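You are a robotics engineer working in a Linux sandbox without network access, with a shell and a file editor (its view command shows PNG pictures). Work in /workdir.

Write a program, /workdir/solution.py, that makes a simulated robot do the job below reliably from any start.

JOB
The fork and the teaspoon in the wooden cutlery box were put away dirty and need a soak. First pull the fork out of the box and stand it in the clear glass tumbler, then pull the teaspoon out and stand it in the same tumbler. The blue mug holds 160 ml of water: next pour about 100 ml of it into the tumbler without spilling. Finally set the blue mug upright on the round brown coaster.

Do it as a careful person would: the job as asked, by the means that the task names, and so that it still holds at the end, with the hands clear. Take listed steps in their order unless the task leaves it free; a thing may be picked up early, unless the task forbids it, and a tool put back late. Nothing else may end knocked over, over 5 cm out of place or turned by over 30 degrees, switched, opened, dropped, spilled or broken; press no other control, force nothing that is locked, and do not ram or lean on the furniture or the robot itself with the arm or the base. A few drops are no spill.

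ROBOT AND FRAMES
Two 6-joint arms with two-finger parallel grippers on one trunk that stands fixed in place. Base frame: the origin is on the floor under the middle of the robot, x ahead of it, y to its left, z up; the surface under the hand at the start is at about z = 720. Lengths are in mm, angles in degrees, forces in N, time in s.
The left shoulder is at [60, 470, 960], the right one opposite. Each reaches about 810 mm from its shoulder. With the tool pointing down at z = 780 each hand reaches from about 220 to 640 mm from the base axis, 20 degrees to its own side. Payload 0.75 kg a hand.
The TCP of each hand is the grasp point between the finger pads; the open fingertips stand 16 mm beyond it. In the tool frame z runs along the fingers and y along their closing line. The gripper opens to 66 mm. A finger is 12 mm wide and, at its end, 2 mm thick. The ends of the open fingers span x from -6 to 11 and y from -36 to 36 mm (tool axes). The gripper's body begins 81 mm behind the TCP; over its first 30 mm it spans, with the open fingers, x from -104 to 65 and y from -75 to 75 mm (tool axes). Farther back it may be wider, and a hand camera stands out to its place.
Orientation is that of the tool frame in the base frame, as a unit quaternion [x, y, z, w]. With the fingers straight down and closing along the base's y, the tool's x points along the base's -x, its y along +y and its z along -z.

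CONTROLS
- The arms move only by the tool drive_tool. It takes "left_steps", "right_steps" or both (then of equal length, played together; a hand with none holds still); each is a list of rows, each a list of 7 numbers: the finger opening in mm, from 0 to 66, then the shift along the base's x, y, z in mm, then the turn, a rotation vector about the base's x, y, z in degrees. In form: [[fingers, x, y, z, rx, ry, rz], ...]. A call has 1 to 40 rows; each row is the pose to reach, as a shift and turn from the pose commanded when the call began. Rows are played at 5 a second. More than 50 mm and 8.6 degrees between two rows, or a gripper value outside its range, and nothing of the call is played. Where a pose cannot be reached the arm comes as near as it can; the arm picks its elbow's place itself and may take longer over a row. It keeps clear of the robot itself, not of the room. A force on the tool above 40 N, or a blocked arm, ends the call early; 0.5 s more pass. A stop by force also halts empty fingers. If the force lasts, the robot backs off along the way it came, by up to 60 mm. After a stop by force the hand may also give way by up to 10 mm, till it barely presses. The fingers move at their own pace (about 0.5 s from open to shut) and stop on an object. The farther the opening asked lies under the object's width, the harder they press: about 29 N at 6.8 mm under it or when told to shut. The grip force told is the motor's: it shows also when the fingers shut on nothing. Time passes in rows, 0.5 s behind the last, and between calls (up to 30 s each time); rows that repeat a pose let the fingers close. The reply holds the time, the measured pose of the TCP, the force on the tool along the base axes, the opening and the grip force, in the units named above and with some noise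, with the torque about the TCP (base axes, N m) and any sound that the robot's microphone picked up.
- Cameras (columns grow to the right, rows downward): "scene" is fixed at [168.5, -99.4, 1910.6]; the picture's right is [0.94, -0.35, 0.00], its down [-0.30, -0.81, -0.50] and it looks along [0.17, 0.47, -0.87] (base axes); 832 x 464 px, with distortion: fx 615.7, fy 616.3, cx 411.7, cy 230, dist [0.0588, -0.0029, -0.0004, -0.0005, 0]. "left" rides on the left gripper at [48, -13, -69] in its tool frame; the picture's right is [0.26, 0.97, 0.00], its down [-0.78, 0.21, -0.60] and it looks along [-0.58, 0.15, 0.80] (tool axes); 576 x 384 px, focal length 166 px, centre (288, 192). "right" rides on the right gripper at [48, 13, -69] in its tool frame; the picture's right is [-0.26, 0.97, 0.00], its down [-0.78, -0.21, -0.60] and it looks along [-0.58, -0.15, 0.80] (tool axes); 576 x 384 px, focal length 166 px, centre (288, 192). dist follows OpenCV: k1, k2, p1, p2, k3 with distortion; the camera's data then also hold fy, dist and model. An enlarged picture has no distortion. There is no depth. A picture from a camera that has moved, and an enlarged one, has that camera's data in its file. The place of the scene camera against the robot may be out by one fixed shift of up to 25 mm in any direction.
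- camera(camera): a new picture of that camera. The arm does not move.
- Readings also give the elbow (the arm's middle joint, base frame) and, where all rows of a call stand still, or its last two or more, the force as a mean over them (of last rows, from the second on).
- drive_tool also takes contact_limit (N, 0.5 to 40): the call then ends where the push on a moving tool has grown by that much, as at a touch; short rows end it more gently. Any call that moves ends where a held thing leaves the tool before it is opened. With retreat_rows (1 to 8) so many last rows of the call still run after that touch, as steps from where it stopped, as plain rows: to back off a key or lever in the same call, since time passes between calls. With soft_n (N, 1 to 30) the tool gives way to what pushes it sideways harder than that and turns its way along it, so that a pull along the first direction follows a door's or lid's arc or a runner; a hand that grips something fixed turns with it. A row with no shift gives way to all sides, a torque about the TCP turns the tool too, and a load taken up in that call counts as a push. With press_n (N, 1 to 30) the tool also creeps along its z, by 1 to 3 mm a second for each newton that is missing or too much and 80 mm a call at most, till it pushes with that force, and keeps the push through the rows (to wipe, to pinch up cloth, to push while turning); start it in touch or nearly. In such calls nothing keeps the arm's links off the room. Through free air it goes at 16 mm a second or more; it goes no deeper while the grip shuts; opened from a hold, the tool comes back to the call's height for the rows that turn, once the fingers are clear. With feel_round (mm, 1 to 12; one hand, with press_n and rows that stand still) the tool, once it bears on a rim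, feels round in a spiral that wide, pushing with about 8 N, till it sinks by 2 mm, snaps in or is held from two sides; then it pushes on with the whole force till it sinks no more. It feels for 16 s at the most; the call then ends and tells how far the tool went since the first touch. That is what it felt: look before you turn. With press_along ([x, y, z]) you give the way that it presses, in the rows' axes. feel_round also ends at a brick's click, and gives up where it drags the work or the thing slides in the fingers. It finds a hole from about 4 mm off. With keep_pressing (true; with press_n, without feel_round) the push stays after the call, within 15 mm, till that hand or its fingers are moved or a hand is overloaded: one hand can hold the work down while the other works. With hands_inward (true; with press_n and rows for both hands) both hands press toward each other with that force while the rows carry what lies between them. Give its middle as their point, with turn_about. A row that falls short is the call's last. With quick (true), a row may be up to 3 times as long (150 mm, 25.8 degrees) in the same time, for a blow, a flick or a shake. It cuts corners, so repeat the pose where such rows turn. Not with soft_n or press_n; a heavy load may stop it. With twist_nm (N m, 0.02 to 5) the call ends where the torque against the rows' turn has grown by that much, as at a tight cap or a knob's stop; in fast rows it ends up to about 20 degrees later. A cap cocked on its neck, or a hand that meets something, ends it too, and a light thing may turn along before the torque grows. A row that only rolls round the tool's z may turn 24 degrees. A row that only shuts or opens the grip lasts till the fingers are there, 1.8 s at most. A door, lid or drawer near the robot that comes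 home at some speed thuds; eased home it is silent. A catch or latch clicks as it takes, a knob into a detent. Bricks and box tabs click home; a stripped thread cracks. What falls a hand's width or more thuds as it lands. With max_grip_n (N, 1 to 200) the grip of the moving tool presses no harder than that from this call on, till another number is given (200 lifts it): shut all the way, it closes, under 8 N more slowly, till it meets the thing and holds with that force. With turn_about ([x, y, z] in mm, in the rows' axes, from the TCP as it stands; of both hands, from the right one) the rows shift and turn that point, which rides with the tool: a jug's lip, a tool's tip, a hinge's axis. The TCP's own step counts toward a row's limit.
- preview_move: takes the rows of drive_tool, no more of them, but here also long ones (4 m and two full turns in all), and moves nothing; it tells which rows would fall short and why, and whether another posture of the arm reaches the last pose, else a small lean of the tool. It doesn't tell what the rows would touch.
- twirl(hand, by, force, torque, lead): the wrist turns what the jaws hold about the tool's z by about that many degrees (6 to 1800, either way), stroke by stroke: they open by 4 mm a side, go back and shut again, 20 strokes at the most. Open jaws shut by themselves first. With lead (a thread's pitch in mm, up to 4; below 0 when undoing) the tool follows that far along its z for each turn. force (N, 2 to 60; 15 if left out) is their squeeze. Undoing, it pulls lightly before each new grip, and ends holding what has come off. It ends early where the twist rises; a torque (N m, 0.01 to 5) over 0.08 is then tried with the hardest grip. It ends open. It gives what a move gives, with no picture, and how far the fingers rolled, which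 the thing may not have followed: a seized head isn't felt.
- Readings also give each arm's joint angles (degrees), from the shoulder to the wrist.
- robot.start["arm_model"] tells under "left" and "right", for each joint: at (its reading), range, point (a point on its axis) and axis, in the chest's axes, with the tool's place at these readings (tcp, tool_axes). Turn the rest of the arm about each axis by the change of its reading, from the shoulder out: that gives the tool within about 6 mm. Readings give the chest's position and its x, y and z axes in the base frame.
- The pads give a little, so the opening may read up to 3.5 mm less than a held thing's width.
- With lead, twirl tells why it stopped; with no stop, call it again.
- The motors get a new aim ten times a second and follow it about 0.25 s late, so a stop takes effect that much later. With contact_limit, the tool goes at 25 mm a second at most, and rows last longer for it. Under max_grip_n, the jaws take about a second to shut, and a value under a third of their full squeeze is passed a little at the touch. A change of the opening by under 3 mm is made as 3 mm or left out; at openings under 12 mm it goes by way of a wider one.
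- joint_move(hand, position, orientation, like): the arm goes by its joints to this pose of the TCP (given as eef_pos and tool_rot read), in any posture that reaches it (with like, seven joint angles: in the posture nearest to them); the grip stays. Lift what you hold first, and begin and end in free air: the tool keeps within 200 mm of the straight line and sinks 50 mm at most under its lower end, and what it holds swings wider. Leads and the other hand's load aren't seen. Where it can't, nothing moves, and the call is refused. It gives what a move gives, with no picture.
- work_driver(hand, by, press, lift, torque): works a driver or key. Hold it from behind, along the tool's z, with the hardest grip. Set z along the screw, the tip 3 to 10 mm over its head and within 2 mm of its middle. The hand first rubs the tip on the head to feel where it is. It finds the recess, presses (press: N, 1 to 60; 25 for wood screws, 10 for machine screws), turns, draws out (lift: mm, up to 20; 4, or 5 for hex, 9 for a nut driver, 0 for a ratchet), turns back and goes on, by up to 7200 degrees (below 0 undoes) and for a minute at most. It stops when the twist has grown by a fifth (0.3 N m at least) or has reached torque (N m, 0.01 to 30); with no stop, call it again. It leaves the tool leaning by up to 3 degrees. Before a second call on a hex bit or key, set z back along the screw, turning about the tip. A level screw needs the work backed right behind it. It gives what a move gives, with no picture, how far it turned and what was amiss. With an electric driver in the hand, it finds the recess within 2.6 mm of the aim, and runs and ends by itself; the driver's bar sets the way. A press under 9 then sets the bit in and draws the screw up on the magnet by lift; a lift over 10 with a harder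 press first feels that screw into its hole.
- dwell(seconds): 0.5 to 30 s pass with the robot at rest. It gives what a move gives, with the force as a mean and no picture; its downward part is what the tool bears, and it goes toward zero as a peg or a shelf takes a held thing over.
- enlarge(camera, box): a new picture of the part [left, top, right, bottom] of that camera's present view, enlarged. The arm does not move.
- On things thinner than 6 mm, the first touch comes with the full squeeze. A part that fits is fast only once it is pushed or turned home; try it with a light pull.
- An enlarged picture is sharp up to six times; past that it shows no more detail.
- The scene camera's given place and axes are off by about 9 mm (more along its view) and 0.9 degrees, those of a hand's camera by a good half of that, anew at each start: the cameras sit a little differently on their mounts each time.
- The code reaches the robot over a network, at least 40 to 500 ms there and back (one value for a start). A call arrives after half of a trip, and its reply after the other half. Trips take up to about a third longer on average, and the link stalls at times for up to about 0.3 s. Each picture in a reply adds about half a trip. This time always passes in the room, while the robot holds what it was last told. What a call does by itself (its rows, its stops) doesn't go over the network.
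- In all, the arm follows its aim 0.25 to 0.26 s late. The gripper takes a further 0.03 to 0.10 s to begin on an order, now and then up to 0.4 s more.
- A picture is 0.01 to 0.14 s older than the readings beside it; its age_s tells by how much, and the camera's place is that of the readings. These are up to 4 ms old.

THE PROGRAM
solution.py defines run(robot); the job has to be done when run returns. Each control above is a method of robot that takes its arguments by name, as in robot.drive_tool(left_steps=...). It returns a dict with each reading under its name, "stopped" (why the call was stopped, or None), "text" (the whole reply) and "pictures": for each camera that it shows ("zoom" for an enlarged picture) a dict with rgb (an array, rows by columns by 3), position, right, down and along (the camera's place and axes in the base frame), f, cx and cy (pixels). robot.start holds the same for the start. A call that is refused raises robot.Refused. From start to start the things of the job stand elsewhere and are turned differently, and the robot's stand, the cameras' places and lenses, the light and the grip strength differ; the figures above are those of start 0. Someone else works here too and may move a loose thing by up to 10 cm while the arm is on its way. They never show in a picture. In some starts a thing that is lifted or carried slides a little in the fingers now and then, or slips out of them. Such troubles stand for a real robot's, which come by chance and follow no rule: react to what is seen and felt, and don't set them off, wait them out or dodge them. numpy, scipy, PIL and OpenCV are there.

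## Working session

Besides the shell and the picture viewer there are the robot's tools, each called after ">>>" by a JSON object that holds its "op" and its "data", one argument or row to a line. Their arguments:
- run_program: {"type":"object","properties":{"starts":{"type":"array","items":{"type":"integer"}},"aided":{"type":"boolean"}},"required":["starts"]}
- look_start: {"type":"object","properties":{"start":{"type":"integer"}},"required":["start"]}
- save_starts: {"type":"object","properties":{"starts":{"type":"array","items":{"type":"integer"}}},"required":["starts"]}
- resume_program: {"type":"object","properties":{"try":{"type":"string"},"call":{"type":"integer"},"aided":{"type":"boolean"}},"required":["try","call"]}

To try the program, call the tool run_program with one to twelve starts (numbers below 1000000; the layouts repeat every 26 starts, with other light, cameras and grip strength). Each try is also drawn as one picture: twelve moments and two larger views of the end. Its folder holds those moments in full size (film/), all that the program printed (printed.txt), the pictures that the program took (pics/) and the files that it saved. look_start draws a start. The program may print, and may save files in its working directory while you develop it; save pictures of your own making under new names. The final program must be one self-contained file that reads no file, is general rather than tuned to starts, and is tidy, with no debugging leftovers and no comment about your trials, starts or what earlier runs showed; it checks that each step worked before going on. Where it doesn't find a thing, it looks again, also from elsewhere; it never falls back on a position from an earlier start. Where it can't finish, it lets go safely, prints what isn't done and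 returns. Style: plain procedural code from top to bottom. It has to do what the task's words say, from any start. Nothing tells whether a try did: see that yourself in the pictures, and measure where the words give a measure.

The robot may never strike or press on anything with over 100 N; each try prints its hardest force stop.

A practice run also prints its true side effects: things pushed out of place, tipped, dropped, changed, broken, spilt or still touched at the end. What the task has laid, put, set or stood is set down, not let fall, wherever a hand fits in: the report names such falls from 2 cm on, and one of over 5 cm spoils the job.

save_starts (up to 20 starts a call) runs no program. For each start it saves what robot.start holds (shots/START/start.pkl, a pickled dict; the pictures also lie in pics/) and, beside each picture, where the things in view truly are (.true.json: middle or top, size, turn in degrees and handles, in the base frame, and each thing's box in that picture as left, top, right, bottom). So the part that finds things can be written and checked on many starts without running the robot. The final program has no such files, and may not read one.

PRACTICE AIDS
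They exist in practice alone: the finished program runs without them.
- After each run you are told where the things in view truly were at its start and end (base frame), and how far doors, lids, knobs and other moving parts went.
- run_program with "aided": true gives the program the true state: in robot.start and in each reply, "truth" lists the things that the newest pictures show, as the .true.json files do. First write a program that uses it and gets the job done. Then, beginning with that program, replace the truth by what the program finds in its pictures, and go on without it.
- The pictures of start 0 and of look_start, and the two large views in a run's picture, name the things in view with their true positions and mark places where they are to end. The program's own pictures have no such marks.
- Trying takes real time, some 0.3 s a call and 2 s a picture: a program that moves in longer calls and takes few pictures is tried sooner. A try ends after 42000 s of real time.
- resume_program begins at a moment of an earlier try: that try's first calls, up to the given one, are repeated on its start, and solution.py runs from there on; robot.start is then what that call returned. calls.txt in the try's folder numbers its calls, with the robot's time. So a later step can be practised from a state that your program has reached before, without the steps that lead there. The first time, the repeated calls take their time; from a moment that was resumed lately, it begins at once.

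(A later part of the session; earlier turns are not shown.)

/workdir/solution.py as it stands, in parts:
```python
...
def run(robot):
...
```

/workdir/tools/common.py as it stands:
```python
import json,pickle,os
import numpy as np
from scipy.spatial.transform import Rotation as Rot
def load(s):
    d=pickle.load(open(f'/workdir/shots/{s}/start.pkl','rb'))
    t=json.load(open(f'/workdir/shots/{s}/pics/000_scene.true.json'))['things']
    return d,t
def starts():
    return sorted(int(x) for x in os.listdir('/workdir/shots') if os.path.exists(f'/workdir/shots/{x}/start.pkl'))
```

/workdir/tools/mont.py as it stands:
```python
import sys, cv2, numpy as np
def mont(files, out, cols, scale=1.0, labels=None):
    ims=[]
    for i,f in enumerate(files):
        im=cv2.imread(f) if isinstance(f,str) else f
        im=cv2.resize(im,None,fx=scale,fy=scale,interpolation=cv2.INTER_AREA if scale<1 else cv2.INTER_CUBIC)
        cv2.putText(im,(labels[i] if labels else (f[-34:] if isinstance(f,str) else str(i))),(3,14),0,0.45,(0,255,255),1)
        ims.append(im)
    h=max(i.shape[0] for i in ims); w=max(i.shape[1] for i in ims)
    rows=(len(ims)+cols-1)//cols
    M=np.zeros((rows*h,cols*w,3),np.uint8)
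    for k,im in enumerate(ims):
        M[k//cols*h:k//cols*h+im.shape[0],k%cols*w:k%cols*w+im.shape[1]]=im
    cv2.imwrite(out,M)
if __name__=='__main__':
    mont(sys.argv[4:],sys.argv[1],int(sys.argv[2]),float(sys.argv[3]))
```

View /workdir/v/a.png

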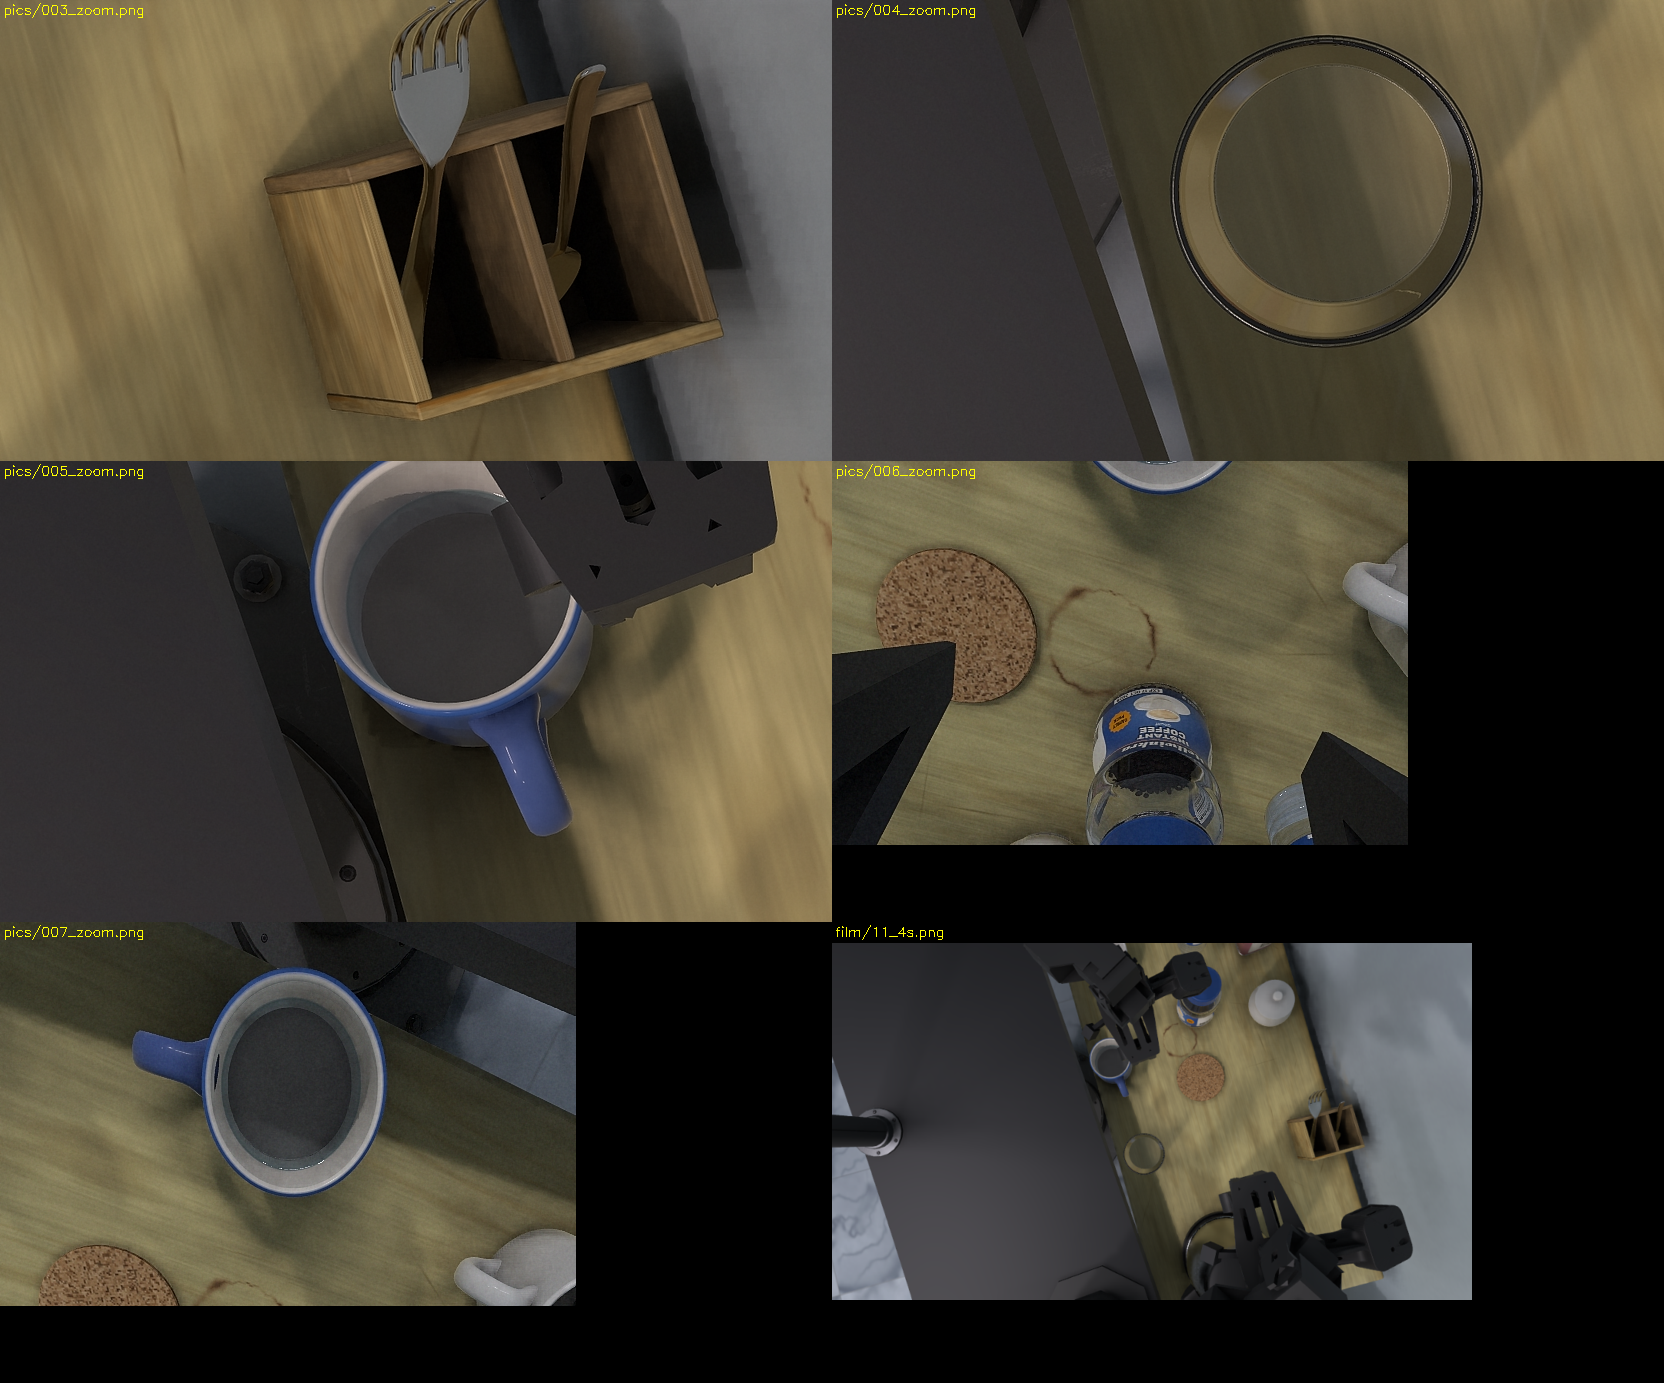

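View /workdir/runs/004_start9/film.png

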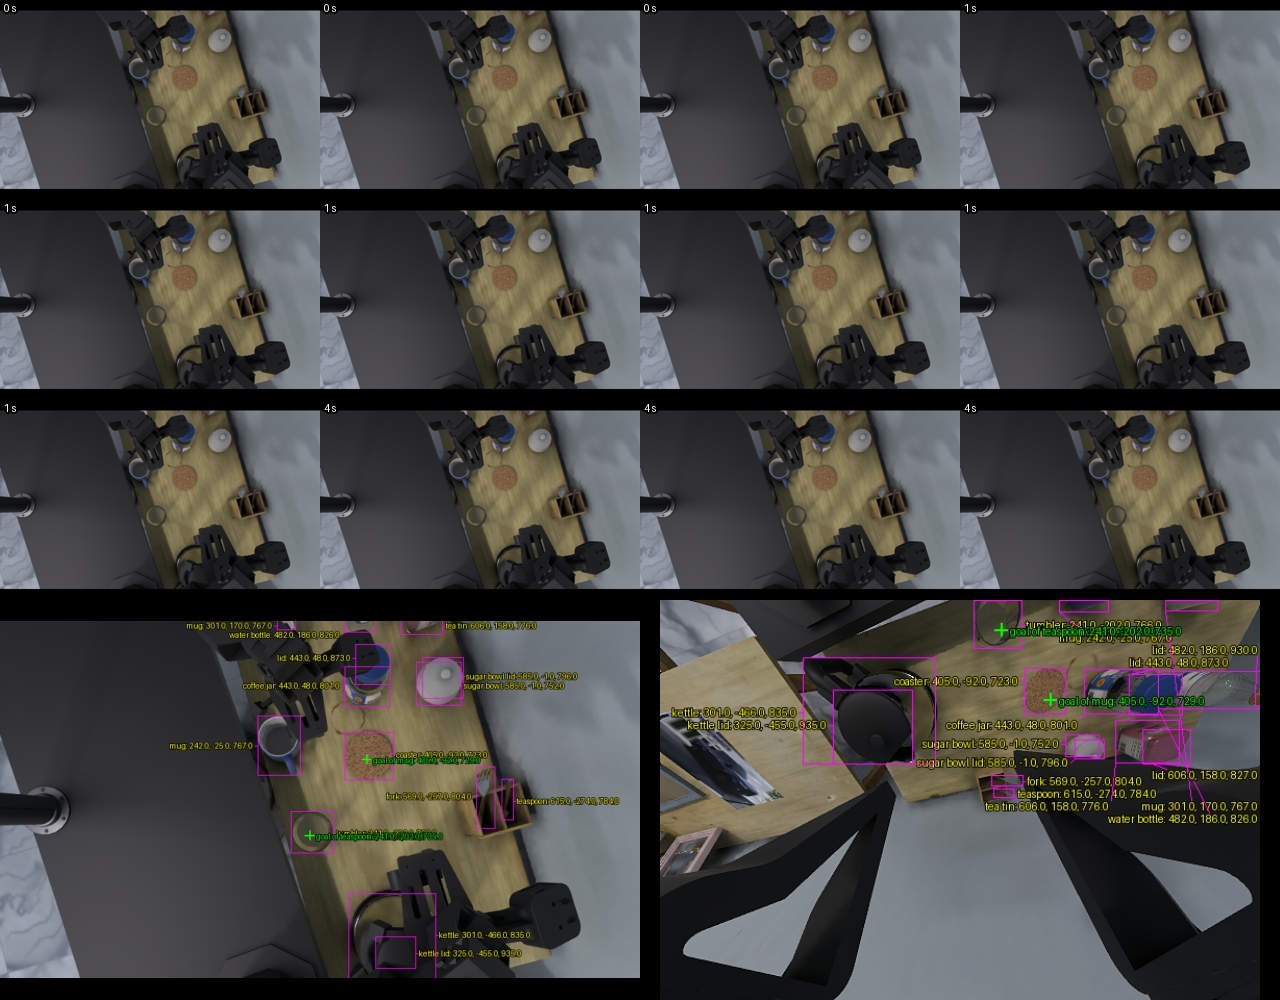

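```bash
cd /workdir
cat > tools/kin.py <<'E'
import numpy as np
from scipy.spatial.transform import Rotation
UPPER, FORE, HAND, BEND = 305.9, 300.0, 199.7, 11.31
LOW = np.array([-175., -104, 2, -175, -105, -175]); HIGH = np.array([175., 70, 178, 175, 126, 175])
SIDE = {'left': 1, 'right': -1}
def rot(axis, deg):
    axis = np.asarray(axis, float)
    return Rotation.from_rotvec(axis / np.linalg.norm(axis) * np.radians(deg)).as_matrix()
X, Y, Z = np.eye(3)
TOOL0 = np.array([[0., 0, 1], [0, 1, 0], [-1, 0, 0]])
def shoulder(hand): return np.array([60., 470 * SIDE[hand], 960])
def joints(r, hand):
    q = np.delete(np.array(r[hand + '_joint angles'], float), 2)
    q[[0, 3, 5]] *= -SIDE[hand]
    return q
def forward(hand, q):
    yaw = rot(Z, q[0])
    elbow = shoulder(hand) + yaw @ rot(Y, q[1] + BEND) @ Z * UPPER
    F = yaw @ rot(Y, q[1] + q[2] - 90)
    wrist = elbow + F[:, 0] * FORE
    R = F @ rot(X, q[3]) @ rot(Y, q[4]) @ rot(X, q[5]) @ TOOL0
    return wrist + R[:, 2] * HAND, R, elbow, wrist
def inverse(hand, p, R, near):
    w = p - R[:, 2] * HAND - shoulder(hand)
    d = np.linalg.norm(w)
    if not 100 < d < UPPER + FORE - 0.5: return None
    q1 = np.degrees(np.arctan2(w[1], w[0]))
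    a = np.degrees(np.arccos((UPPER**2 + d*d - FORE**2) / (2*UPPER*d)))
    e = np.degrees(np.arccos((UPPER**2 + FORE**2 - d*d) / (2*UPPER*FORE)))
    q2 = np.degrees(np.arctan2(np.hypot(w[0], w[1]), w[2])) - a - BEND
    q3 = 180 - e + BEND
    M = (rot(Z, q1) @ rot(Y, q2 + q3 - 90)).T @ R @ TOOL0.T
    q5 = np.degrees(np.arccos(np.clip(M[0, 0], -1, 1)))
    q4 = np.degrees(np.arctan2(M[1, 0], -M[2, 0])); q6 = np.degrees(np.arctan2(M[0, 1], M[0, 2]))
    opts = np.array([[q1, q2, q3, q4, q5, q6], [q1, q2, q3, q4 + 180, -q5, q6 + 180]])
    opts = near + (opts - near + 180) % 360 - 180
    return opts[np.abs(opts - near).sum(1).argmin()]
E
python3 - <<'E'
import sys; sys.path.insert(0,'tools')
from common import *
from kin import *
np.set_printoptions(precision=2,suppress=True,linewidth=200)
for s in starts()[:6]:
    d,t=load(s)
    for h in SIDE:
        q=joints(d,h); p,R,e,w=forward(h,q); Rr=Rot.from_quat(d[h+'_tool_rot']).as_matrix()
        print(s,h,p-d[h+'_eef_pos'],np.degrees(Rot.from_matrix(R@Rr.T).as_rotvec()),e-d[h+'_elbow'],inverse(h,p,R,q)-q)
E
```

```text
0 left [ 0.18 -0.23  0.32] [ 0.    0.14 -0.01] [ 0.29  0.09 -0.01] [ 0. -0.  0.  0. -0. -0.]
0 right [0.58 0.19 0.15] [-0.    0.03  0.1 ] [0.55 0.17 0.65] [-0. -0. -0.  0.  0.  0.]
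1 left [-0.23 -0.34 -0.54] [ 0.12  0.13 -0.1 ] [-0.05 -0.71 -0.67] [ 0.  0. -0.  0.  0.  0.]
1 right [ 0.37  0.14 -0.18] [ 0.09  0.01 -0.03] [0.25 0.04 0.34] [-0.  0.  0. -0. -0.  0.]
2 left [ 0.06 -0.05  0.06] [0.01 0.04 0.01] [-0.39 -0.32 -0.14] [ 0. -0.  0.  0. -0.  0.]
2 right [ 0.25 -0.1   0.48] [ 0.03  0.   -0.01] [0.31 0.38 0.39] [ 0.  0. -0.  0.  0.  0.]
3 left [ 0.06 -0.48  0.4 ] [-0.15 -0.   -0.1 ] [-0.27 -0.14  0.22] [ 0.  0.  0.  0. -0.  0.]
3 right [-0.16  0.37  0.1 ] [0.06 0.07 0.08] [-0.09 -0.08 -0.34] [-0.  0. -0.  0.  0.  0.]
4 left [ 0.12 -0.23  0.23] [-0.    0.04  0.  ] [0.39 0.33 0.38] [-0.  0.  0.  0.  0. -0.]
4 right [ 0.2  -0.08  0.29] [ 0.08  0.08 -0.01] [ 0.6   0.31 -0.28] [-0. -0. -0.  0.  0.  0.]
5 left [-0.   -0.12 -0.03] [0.08 0.02 0.01] [ 0.34  0.23 -0.17] [ 0.  0.  0.  0. -0.  0.]
5 right [0.26 0.61 0.02] [-0.01  0.15 -0.03] [ 0.73  0.51 -0.21] [-0. -0. -0.  0.  0.  0.]
```

```bash
cd /workdir; cat > tools/dev.py <<'E'
import numpy as np, pickle
from scipy.spatial.transform import Rotation
from kin import *
np.set_printoptions(precision=1,suppress=True,linewidth=200)
S={}
def begin(robot):
    S.update(robot=robot,r=dict(robot.start),grip={'left':66,'right':66},n=0)
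def pose(hand):
    r=S['r']; return np.array(r[hand+'_eef_pos']),Rotation.from_quat(r[hand+'_tool_rot']).as_matrix()
def tool(heading,pitch,roll=0):
    "heading deg about z, pitch from straight down (forward +), roll about tool z"
    return rot(Z,heading)@rot(Y,90-pitch)@TOOL0@rot(Z,roll)
def move(hand,p=None,R=None,grip=None,step=30,turn=6,fix=0,**kw):
    if grip is not None: S['grip'][hand]=grip
    p0,R0=pose(hand)
    p=p0 if p is None else np.array(p,float); R=R0 if R is None else R
    rv=np.degrees(Rotation.from_matrix(R@R0.T).as_rotvec()); d=p-p0
    n=int(max(1,np.ceil(np.linalg.norm(d)/step),np.ceil(np.linalg.norm(rv)/turn)))
    for a in range(0,n,38):
        rows=[[S['grip'][hand],*(d*(i-a)/n),*(rv*(i-a)/n)] for i in range(a+1,min(n,a+38)+1)]
        rows=[[float(x) for x in r] for r in rows]; rows.append(rows[-1])
        r=S['robot'].drive_tool(**{hand+'_steps':rows},**kw); S['r'].update(r)
        if r['stopped']: print('STOP',r['stopped']); break
    p1,R1=pose(hand)
    print('move',hand,p1,'err',p1-p,np.degrees(Rotation.from_matrix(R1@R.T).as_rotvec()),'F',r[hand+'_force'],'w',r[hand+'_grip_width'],r[hand+'_finger_force'],'q',joints(r,hand), [l for l in r['text'].split('\n') if not l.startswith(('left','right','chest','time'))])
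    if fix and not r['stopped']: move(hand,p,R,fix=fix-1,**kw)
    return r
def project(pic,P):
    d=np.asarray(P,float)-pic['position']; z=d@pic['along']
    return np.stack([pic['cx']+pic['f']*(d@pic['right'])/z,pic['cy']+pic['f']*(d@pic['down'])/z],-1)
def keep(r,pic,tag):
    S['n']+=1
    pic=dict(pic); pic['readings']={k:v for k,v in S['r'].items() if k not in('pictures','text')}; pic['truth']=r.get('truth')
    pickle.dump(pic,open('%02d_%s.pkl'%(S['n'],tag),'wb')); return pic
def snap(cam,tag=''):
    r=S['robot'].camera(camera=cam); S[cam]=r['pictures'][cam]; return keep(r,r['pictures'][cam],cam+'_'+tag)
def zoom(cam,P,half,tag=''):
    pic=S.get(cam) or S['robot'].start['pictures'][cam]; u,v=project(pic,P); H,W=pic['rgb'].shape[:2]
    h=max(pic['f']*half/((np.array(P)-pic['position'])@pic['along']),H/12); w=h*W/H
    w=min(w,W/2);h=min(h,H/2)
    u=np.clip(u,w,W-w); v=np.clip(v,h,H-h)
    r=S['robot'].enlarge(camera=cam,box=[int(round(x)) for x in (u-w,v-h,u+w,v+h)]); return keep(r,r['pictures']['zoom'],cam+'z_'+tag)
def truth(name,r=None):
    c=[t for t in (r or S['r'])['truth'] if t['name']==name]
    return min(c,key=lambda t:t['centre'][1]) if c else None
E
cat > solution.py <<'E'
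import sys; sys.path.insert(0,'/workdir/tools')
from dev import *
def run(robot):
    begin(robot)
    fork=np.array(truth('fork')['centre']); spoon=np.array(truth('teaspoon')['centre']); tum=np.array(truth('tumbler')['centre']); mug=np.array(truth('mug')['centre'])
    box=(fork+spoon)/2+[0,-15,0]; box[2]=790
    snap('right','start'); snap('left','start')
    move('left',[330,330,1100],tool(0,0))
    snap('scene'); zoom('scene',box,90,'box')
    move('right',[400,-260,1080],tool(0,0),fix=1); snap('right','a'); zoom('right',box,110,'box')
    move('right',[480,-260,1000],tool(0,0),fix=1); snap('right','b'); zoom('right',box,110,'box')
    move('right',[500,-240,950],tool(0,30),fix=1); snap('right','c'); zoom('right',box,110,'box')
    move('right',[500,-240,920],tool(0,50),fix=1); snap('right','d'); zoom('right',box,110,'box')
    move('right',[540,-230,890],tool(0,50,25),fix=1); snap('right','e'); zoom('right',box,110,'box')
    move('right',[500,-240,920],tool(0,50,-30),fix=1); snap('right','f'); zoom('right',box,110,'box')
    move('right',[500,-240,960],tool(0,50,-90)); move('right',[500,-240,940],tool(0,60,-170),fix=1); snap('right','g'); zoom('right',box,110,'box')
    move('right',[450,-220,1000],tool(0,30,-90)); move('right',[400,-200,1000],tool(0,0,0),fix=1)
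    move('left',[400,60,1020],tool(-90,50),fix=1); snap('left','hand'); zoom('left',[400,-200,1080],130,'hand')
    move('right',[400,-200,1000],tool(0,0,-90),fix=1); snap('left','hand2'); zoom('left',[400,-200,1080],130,'hand2')
E
```

```text
(no output)
```

>>> {"op": "run_program", "data": {
  "starts": [9],
  "aided": true
}}

```text
start 9: the program ran to its end; ended at 53 s after 45 calls; force stops 0; side effects: none; picture: runs/005_start9/film.png
truly, at the start (base frame, mm): fork middle [569.0, -257.0, 804.0], turned 86.0 degrees; tumbler middle [241.0, -202.0, 766.0], turned 38.0 degrees; teaspoon middle [615.0, -274.0, 784.0], turned -95.0 degrees; mug middle [242.0, -25.0, 767.0], turned -87.0 degrees; coaster middle [405.0, -92.0, 723.0], turned 108.0 degrees; lid middle [443.0, 48.0, 873.0], turned -84.0 degrees; kettle lid middle [325.0, -455.0, 935.0], turned to -0.0 degrees (shut 0.0, open 82.0); coffee jar middle [443.0, 48.0, 801.0], turned -84.0 degrees; mug middle [301.0, 170.0, 767.0], turned -94.0 degrees; water bottle middle [482.0, 186.0, 826.0], turned -94.0 degrees; kettle middle [301.0, -466.0, 835.0], turned -154.0 degrees; sugar bowl lid middle [585.0, -1.0, 796.0], turned -74.0 degrees; sugar bowl middle [585.0, -1.0, 752.0], turned -74.0 degrees; lid middle [606.0, 158.0, 827.0], turned -89.0 degrees; tea tin middle [606.0, 158.0, 776.0], turned -89.0 degrees; kettle base middle [328.0, -453.0, 730.0], turned -94.0 degrees
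truly, at the end (base frame, mm): fork middle [569.0, -257.0, 804.0], turned 86.0 degrees; tumbler middle [241.0, -202.0, 766.0], turned 38.0 degrees; teaspoon middle [615.0, -274.0, 784.0], turned -95.0 degrees; mug middle [242.0, -25.0, 767.0], turned -87.0 degrees; coaster middle [405.0, -92.0, 723.0], turned 108.0 degrees; lid middle [443.0, 48.0, 873.0], turned -84.0 degrees; lid middle [482.0, 186.0, 930.0], turned -94.0 degrees; coffee jar middle [443.0, 48.0, 801.0], turned -84.0 degrees; water bottle middle [482.0, 186.0, 826.0], turned -94.0 degrees; kettle lid middle [325.0, -455.0, 935.0], turned to -0.0 degrees (shut 0.0, open 82.0); lid middle [606.0, 158.0, 827.0], turned -89.0 degrees; mug middle [301.0, 170.0, 767.0], turned -94.0 degrees; sugar bowl lid middle [585.0, -1.0, 796.0], turned -74.0 degrees; cutlery box middle [591.0, -282.0, 767.0], turned -94.0 degrees; sugar bowl middle [585.0, -1.0, 752.0], turned -74.0 degrees; tea tin middle [606.0, 158.0, 776.0], turned -89.0 degrees
truly, parts that move: kettle lid turns from 0 (shut) to 82 (open) degrees: -0 at the start, -0 to -0 on the way, -0 at the end
3.7  16.8  96.6 -22.8  45.4  46.8] []
move right [ 500.8 -239.9  949.4] err [ 0.8  0.1 -0.6] [ 0.  -0.2 -0.1] F [12.8, 7.7, -1.8] w 65.9 0.0 q [ 34.1  14.6  97.6 -23.7  44.6  47.8] []
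move right [ 499.  -241.3  929. ] err [-1.  -1.3  9. ] [ 0.3 -1.   0.1] F [7.0, 6.6, -1.3] w 65.9 0.1 q [ 38.7  13.2 114.5 -75.4  29.8 100.1] []
move right [ 498.1 -240.7  927.5] err [-1.9 -0.7  7.5] [ 0.6 -0.7  0.3] F [-9.4, -9.0, 1.7] w 65.9 0.0 q [ 38.7  13.3 114.7 -75.2  29.5 100.1] []
move right [ 539.1 -228.6  888.5] err [-0.9  1.4 -1.5] [-0.8 -0.   0.3] F [-11.3, -7.5, 2.6] w 65.9 0.0 q [ 36.7  24.  106.  -78.   28.2 126.1] []
move right [ 540.1 -229.4  888.2] err [ 0.1  0.6 -1.8] [ 0.4  0.1 -0.1] F [-8.9, -4.1, 1.7] w 65.9 0.0 q [ 36.3  24.  106.  -77.9  27.5 127.1] []
move right [ 502.5 -240.4  908.1] err [  2.5  -0.4 -11.9] [-0.3  1.7  0.2] F [11.3, 6.6, -8.3] w 65.9 0.0 q [ 38.   16.2 113.2 -72.8  28.7  67.7] []
move right [ 500.1 -239.1  920.7] err [0.1 0.9 0.7] [-0.  -0.1  0.2] F [12.6, 8.7, -6.1] w 65.9 0.0 q [ 38.7  14.6 113.8 -74.6  29.7  69.5] []
move right [ 498.  -239.2  956.2] err [-2.   0.8 -3.8] [0.6 2.  1.2] F [0.6, 0.8, -9.3] w 65.9 0.0 q [ 38.1  10.  111.  -59.   31.   -8. ] []
move right [ 501.8 -239.2  961.6] err [ 1.8  0.8 21.6] [2.2 0.6 1.5] F [0.4, 2.3, 4.5] w 65.9 0.2 q [ 39.5  10.1 117.2 -91.7  31.1 -54.8] []
move right [ 500.5 -242.2  939.1] err [ 0.5 -2.2 -0.9] [ 0.4 -0.  -0.1] F [2.6, -0.1, 5.4] w 65.9 0.1 q [ 40.3  13.3 118.4 -97.   34.2 -48.3] []
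move right [ 447.3 -217.7  980.4] err [ -2.7   2.3 -19.6] [-2.4  2.1  0.7] F [2.2, 2.3, -7.3] w 65.9 0.1 q [ 41.4   8.9  98.7 -24.3  54.4 -38.9] []
move right [ 399.5 -201.4 1017.5] err [-0.5 -1.4 17.5] [-3.  -0.9 -1. ] F [-12.1, -8.7, -6.4] w 65.9 0.1 q [39.6 15.5 77.6 -2.8 88.2 40.8] []
move right [ 402.7 -198.9 1000.8] err [2.7 1.1 0.8] [ 0.3 -0.3 -0.5] F [3.7, 3.2, 5.6] w 65.9 0.1 q [38.3 15.5 80.7  0.1 83.4 38.6] []
move left [ 395.5   66.7 1022.3] err [-4.5  6.7  2.3] [-0.7  0.9 -0.7] F [-12.0, 8.2, -2.8] w 65.9 0.0 q [-36.3  14.7  92.1 -53.   52.6  80. ] []
move left [ 398.3   59.7 1020.7] err [-1.7 -0.3  0.7] [ 0.1  0.4 -0.5] F [-11.0, 10.4, -2.1] w 65.9 0.0 q [-37.1  15.7  90.4 -51.3  52.1  78.3] []
move right [ 399.2 -202.1  998.6] err [-0.8 -2.1 -1.4] [-0.2  1.1 -0.5] F [-5.2, -5.3, -2.6] w 65.9 0.0 q [ 38.   15.5  81.2   0.5  84.3 -51.6] []
move right [ 399.8 -202.   998.5] err [-0.2 -2.  -1.5] [-0.3  0.6  0.3] F [-4.1, -4.3, -0.5] w 65.9 0.0 q [ 38.2  15.5  81.2   0.1  84.1 -52.2] []
```

```bash
cd /workdir/runs/005_start9; cat > ../../tools/show.py <<'E'
import sys,pickle,cv2
sys.path.insert(0,'/workdir/tools')
from mont import mont
fs=sys.argv[3:]
mont([pickle.load(open(f,'rb'))['rgb'][:,:,::-1].copy() for f in fs],'/workdir/v/a.png',int(sys.argv[1]),float(sys.argv[2]),[f.split('/')[-1] for f in fs])
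E
head -12 printed.txt; ls *.pkl; python3 ../../tools/show.py 3 1 0[5-9]_right*.pkl 1[0-8]_right*.pkl; cp ../../v/a.png ../../v/b.png; python3 ../../tools/show.py 2 1 *hand*.pkl
```

```text
move left [ 334.1  327.9 1102.7] err [ 4.1 -2.1  2.7] [-0.3  0.7  0.2] F [12.0, -7.1, 3.9] w 65.9 0.1 q [-27.   -8.8  91.7  -0.7  97.6 -27.2] []
move right [ 395.2 -263.  1079.3] err [-4.8 -3.  -0.7] [ 0.   0.2 -0.1] F [-11.6, -9.1, -7.1] w 65.9 0.1 q [31.6  7.1 77.5  0.2 95.7 31.7] []
move right [ 402.1 -258.9 1079.7] err [ 2.1  1.1 -0.3] [ 0.2 -0.1 -0.1] F [-13.9, -8.4, -7.8] w 65.9 0.0 q [31.6  8.4 75.6  0.2 95.8 31.7] []
move right [ 476.7 -259.8 1000.4] err [-3.3  0.2  0.4] [-0.1  0.   0.3] F [-15.3, -7.5, -3.6] w 65.9 0.0 q [26.8 22.  71.1 -0.1 87.1 26.3] []
move right [ 481.7 -259.4  999.8] err [ 1.7  0.6 -0.2] [-0.1 -0.1  0.2] F [-16.7, -7.2, -6.0] w 65.9 0.1 q [26.6 22.9 69.7 -0.1 87.4 26.3] []
move right [ 503.4 -240.9  934.7] err [  3.4  -0.9 -15.3] [-0.9  1.8 -0.2] F [15.5, 9.6, -2.4] w 65.9 0.0 q [ 33.7  16.8  96.6 -22.8  45.4  46.8] []
move right [ 500.8 -239.9  949.4] err [ 0.8  0.1 -0.6] [ 0.  -0.2 -0.1] F [12.8, 7.7, -1.8] w 65.9 0.0 q [ 34.1  14.6  97.6 -23.7  44.6  47.8] []
move right [ 499.  -241.3  929. ] err [-1.  -1.3  9. ] [ 0.3 -1.   0.1] F [7.0, 6.6, -1.3] w 65.9 0.1 q [ 38.7  13.2 114.5 -75.4  29.8 100.1] []
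move right [ 498.1 -240.7  927.5] err [-1.9 -0.7  7.5] [ 0.6 -0.7  0.3] F [-9.4, -9.0, 1.7] w 65.9 0.0 q [ 38.7  13.3 114.7 -75.2  29.5 100.1] []
move right [ 539.1 -228.6  888.5] err [-0.9  1.4 -1.5] [-0.8 -0.   0.3] F [-11.3, -7.5, 2.6] w 65.9 0.0 q [ 36.7  24.  106.  -78.   28.2 126.1] []
move right [ 540.1 -229.4  888.2] err [ 0.1  0.6 -1.8] [ 0.4  0.1 -0.1] F [-8.9, -4.1, 1.7] w 65.9 0.0 q [ 36.3  24.  106.  -77.9  27.5 127.1] []
move right [ 502.5 -240.4  908.1] err [  2.5  -0.4 -11.9] [-0.3  1.7  0.2] F [11.3, 6.6, -8.3] w 65.9 0.0 q [ 38.   16.2 113.2 -72.8  28.7  67.7] []
01_right_start.pkl
02_left_start.pkl
03_scene_.pkl
04_scenez_box.pkl
05_right_a.pkl
06_rightz_box.pkl
07_right_b.pkl
08_rightz_box.pkl
09_right_c.pkl
10_rightz_box.pkl
11_right_d.pkl
12_rightz_box.pkl
13_right_e.pkl
14_rightz_box.pkl
15_right_f.pkl
16_rightz_box.pkl
17_right_g.pkl
18_rightz_box.pkl
19_left_hand.pkl
20_leftz_hand.pkl
21_left_hand2.pkl
22_leftz_hand2.pkl
```

View /workdir/v/b.png

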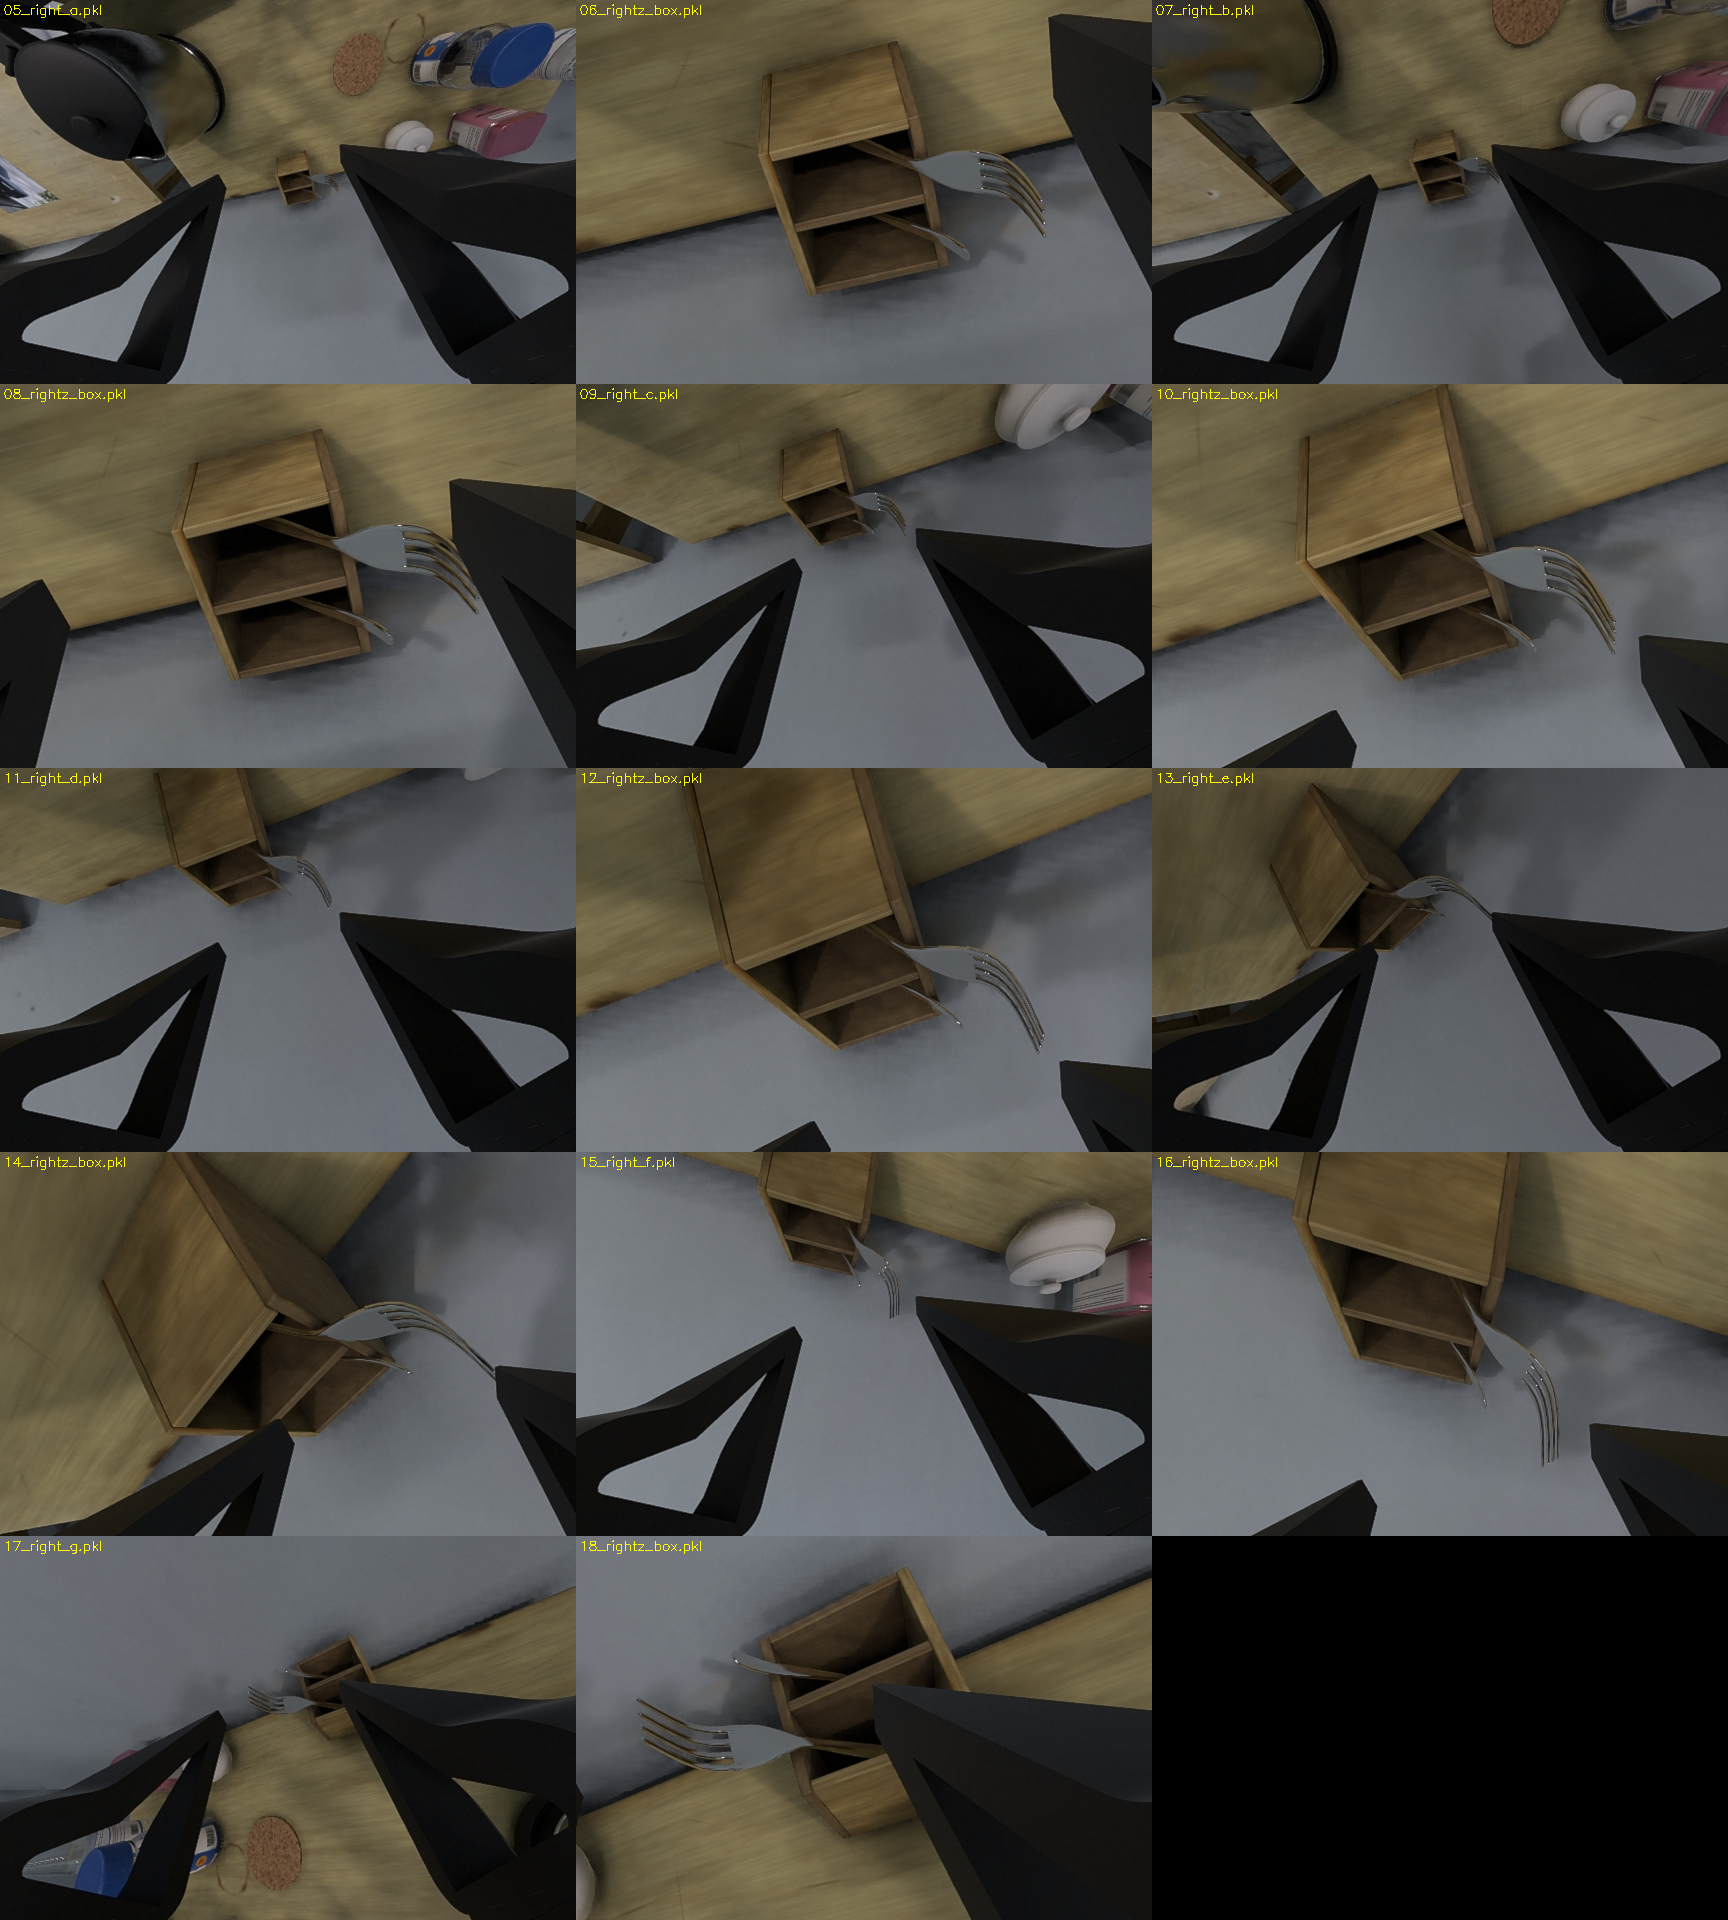

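View /workdir/v/a.png

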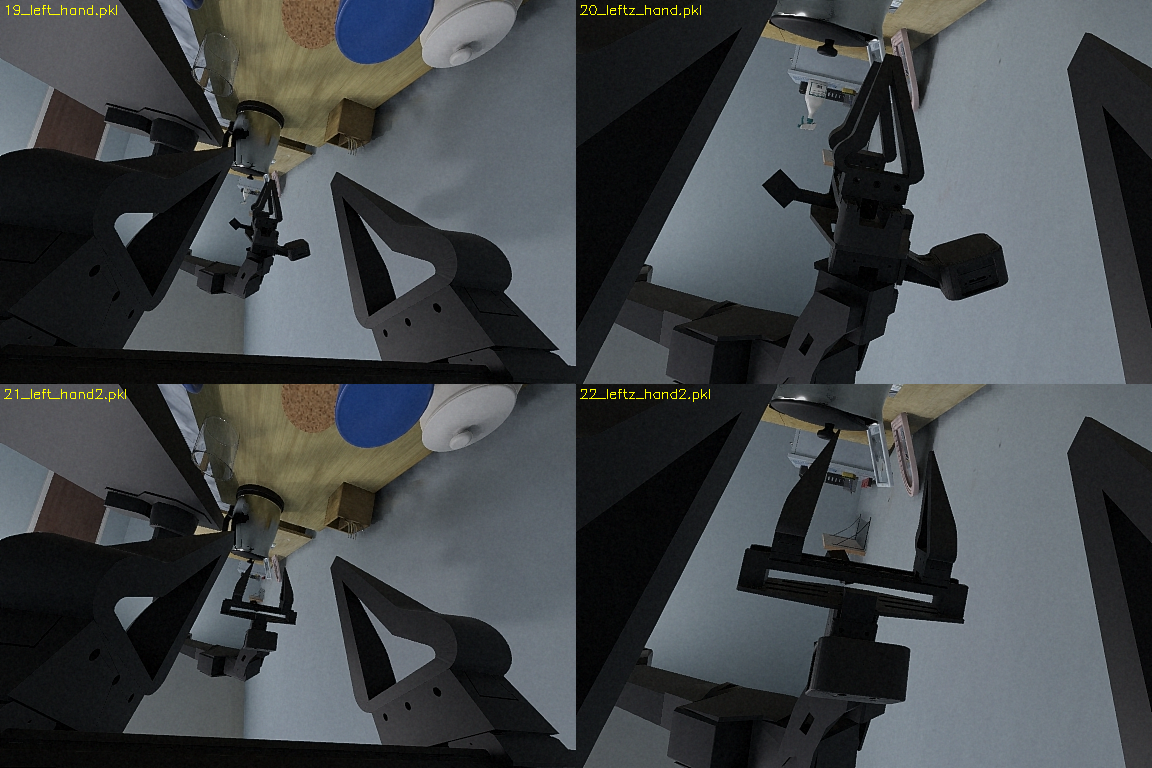

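```bash
cd /workdir; cat > solution.py <<'E'
import sys; sys.path.insert(0,'/workdir/tools')
from dev import *
def run(robot):
    begin(robot)
    move('left',[330,400,1100],tool(0,0))
    h='right'; rng=np.random.default_rng(1)
    pc,Rc=pose(h); Rc=tool(0,0); log=[]
    qc=inverse(h,pc,Rc,joints(S['r'],h))
    for k in range(70):
        if k%5==0:
            while True:
                p=rng.uniform([280,-330,1050],[520,-50,1120]); R=tool(rng.uniform(-10,50),rng.uniform(0,45),rng.uniform(-60,60))
                q=inverse(h,p,R,qc)
                if q is not None and q[4]>25 and q[4]<115 and q[2]>35: break
        else:
            s=rng.choice([4,10,20]); p=pc+rng.normal(0,s/2,3); R=Rotation.from_rotvec(np.radians(rng.normal(0,s/10,3))).as_matrix()@Rc
        rv=np.degrees(Rotation.from_matrix(R@Rc.T).as_rotvec()); d=p-pc
        n=int(max(2,np.ceil(np.linalg.norm(d)/25),np.ceil(np.linalg.norm(rv)/6)))
        rows=[[66.,*map(float,d*i/n),*map(float,rv*i/n)] for i in range(1,n+1)]; rows+=[rows[-1]]*2
        path=[]
        for i in range(1,n+1):
            qc=inverse(h,pc+d*i/n,Rotation.from_rotvec(np.radians(rv*i/n)).as_matrix()@Rc,qc); path.append(qc)
        r=robot.drive_tool(right_steps=rows); S['r'].update(r); pc,Rc=p,R
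        log.append(dict(path=path,q=joints(r,h),p=pose(h),pc=(pc,Rc),F=r['right_force'],Fm=r.get('right_mean force'),T=r['right_ft_torque'],text=r['text']))
    pickle.dump(log,open('log.pkl','wb'))
E
```

```text
(no output)
```

>>> {"op": "run_program", "data": {
  "starts": [9,3]
}}

```text
start 9: the program ran to its end; ended at 129 s after 71 calls; force stops 0; side effects: none; picture: runs/006_start9/film.png
truly, at the start (base frame, mm): fork middle [569.0, -257.0, 804.0], turned 86.0 degrees; tumbler middle [241.0, -202.0, 766.0], turned 38.0 degrees; teaspoon middle [615.0, -274.0, 784.0], turned -95.0 degrees; mug middle [242.0, -25.0, 767.0], turned -87.0 degrees; coaster middle [405.0, -92.0, 723.0], turned 108.0 degrees; lid middle [443.0, 48.0, 873.0], turned -84.0 degrees; kettle lid middle [325.0, -455.0, 935.0], turned to -0.0 degrees (shut 0.0, open 82.0); coffee jar middle [443.0, 48.0, 801.0], turned -84.0 degrees; mug middle [301.0, 170.0, 767.0], turned -94.0 degrees; water bottle middle [482.0, 186.0, 826.0], turned -94.0 degrees; kettle middle [301.0, -466.0, 835.0], turned -154.0 degrees; sugar bowl lid middle [585.0, -1.0, 796.0], turned -74.0 degrees; sugar bowl middle [585.0, -1.0, 752.0], turned -74.0 degrees; lid middle [606.0, 158.0, 827.0], turned -89.0 degrees; tea tin middle [606.0, 158.0, 776.0], turned -89.0 degrees; kettle base middle [328.0, -453.0, 730.0], turned -94.0 degrees
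truly, at the end (base frame, mm): fork middle [569.0, -257.0, 804.0], turned 86.0 degrees; tumbler middle [241.0, -202.0, 766.0], turned 38.0 degrees; teaspoon middle [615.0, -274.0, 784.0], turned -95.0 degrees; mug middle [242.0, -25.0, 767.0], turned -87.0 degrees; coaster middle [405.0, -92.0, 723.0], turned 108.0 degrees; lid middle [443.0, 48.0, 873.0], turned -84.0 degrees; coffee jar middle [443.0, 48.0, 801.0], turned -84.0 degrees; sugar bowl lid middle [585.0, -1.0, 796.0], turned -74.0 degrees; kettle lid middle [325.0, -455.0, 935.0], turned to -0.0 degrees (shut 0.0, open 82.0); sugar bowl middle [585.0, -1.0, 752.0], turned -74.0 degrees; cutlery box middle [591.0, -282.0, 767.0], turned -94.0 degrees; water bottle middle [482.0, 186.0, 826.0], turned -94.0 degrees; mug middle [301.0, 170.0, 767.0], turned -94.0 degrees; lid middle [606.0, 158.0, 827.0], turned -89.0 degrees; kettle middle [301.0, -466.0, 835.0], turned -154.0 degrees
truly, parts that move: kettle lid turns from 0 (shut) to 82 (open) degrees: -0 at the start, -0 to -0 on the way, -0 at the end
move left [ 333.3  399.1 1103.8] err [ 3.3 -0.9  3.8] [-0.9  0.9  0.2] F [10.7, -3.6, 1.7] w 65.9 0.1 q [-13.8 -13.6  96.3  -1.1  98.  -14.1] []

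start 3: the program ran to its end; ended at 122 s after 71 calls; force stops 0; side effects: none; picture: runs/006_start3/film.png
truly, at the start (base frame, mm): fork middle [623.0, -145.0, 804.0], turned 89.0 degrees; tumbler middle [276.0, -129.0, 766.0], turned 14.0 degrees; teaspoon middle [670.0, -159.0, 784.0], turned -92.0 degrees; mug middle [352.0, 88.0, 767.0], turned -93.0 degrees; coaster middle [416.0, -98.0, 723.0], turned -16.0 degrees; kettle lid middle [390.0, -317.0, 935.0], turned to -0.0 degrees (shut 0.0, open 82.0); lid middle [481.0, 153.0, 873.0], turned -81.0 degrees; kettle middle [366.0, -329.0, 835.0], turned -151.0 degrees; coffee jar middle [481.0, 153.0, 801.0], turned -81.0 degrees; lid middle [513.0, 293.0, 930.0], turned -91.0 degrees; kettle switch middle [300.0, -366.0, 757.0], turned to -0.0 degrees (shut 0.0, open 14.0); kettle base middle [392.0, -314.0, 730.0], turned -91.0 degrees; mug middle [333.0, 268.0, 767.0], turned -91.0 degrees; water bottle middle [513.0, 293.0, 826.0], turned -91.0 degrees; sugar bowl lid middle [626.0, 111.0, 796.0], turned -71.0 degrees; sugar bowl middle [626.0, 111.0, 752.0], turned -71.0 degrees
truly, at the end (base frame, mm): fork middle [623.0, -145.0, 804.0], turned 89.0 degrees; tumbler middle [276.0, -129.0, 766.0], turned 14.0 degrees; teaspoon middle [670.0, -159.0, 784.0], turned -92.0 degrees; mug middle [352.0, 88.0, 767.0], turned -93.0 degrees; coaster middle [416.0, -98.0, 723.0], turned -16.0 degrees; kettle lid middle [390.0, -317.0, 935.0], turned to -0.0 degrees (shut 0.0, open 82.0); lid middle [513.0, 293.0, 930.0], turned -91.0 degrees; kettle middle [366.0, -329.0, 835.0], turned -151.0 degrees; lid middle [481.0, 153.0, 873.0], turned -81.0 degrees; water bottle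 middle [513.0, 293.0, 826.0], turned -91.0 degrees; mug middle [333.0, 268.0, 767.0], turned -91.0 degrees; kettle base middle [392.0, -314.0, 730.0], turned -91.0 degrees; cutlery box middle [645.0, -169.0, 767.0], turned -91.0 degrees; kettle switch middle [300.0, -366.0, 757.0], turned to -0.0 degrees (shut 0.0, open 14.0); coffee jar middle [481.0, 153.0, 801.0], turned -81.0 degrees; sugar bowl lid middle [626.0, 111.0, 796.0], turned -71.0 degrees
truly, parts that move: kettle lid turns from 0 (shut) to 82 (open) degrees: -0 at the start, -0 to -0 on the way, -0 at the end; kettle switch turns from 0 (shut) to 14 (open) degrees: -0 at the start, -0 to -0 on the way, -0 at the end
move left [ 334.1  399.5 1104.9] err [ 4.1 -0.5  4.9] [-0.5  0.3  0.1] F [11.7, -4.1, 5.2] w 65.9 0.0 q [-14.  -13.8  96.3  -0.5  97.7 -14.2] []
```

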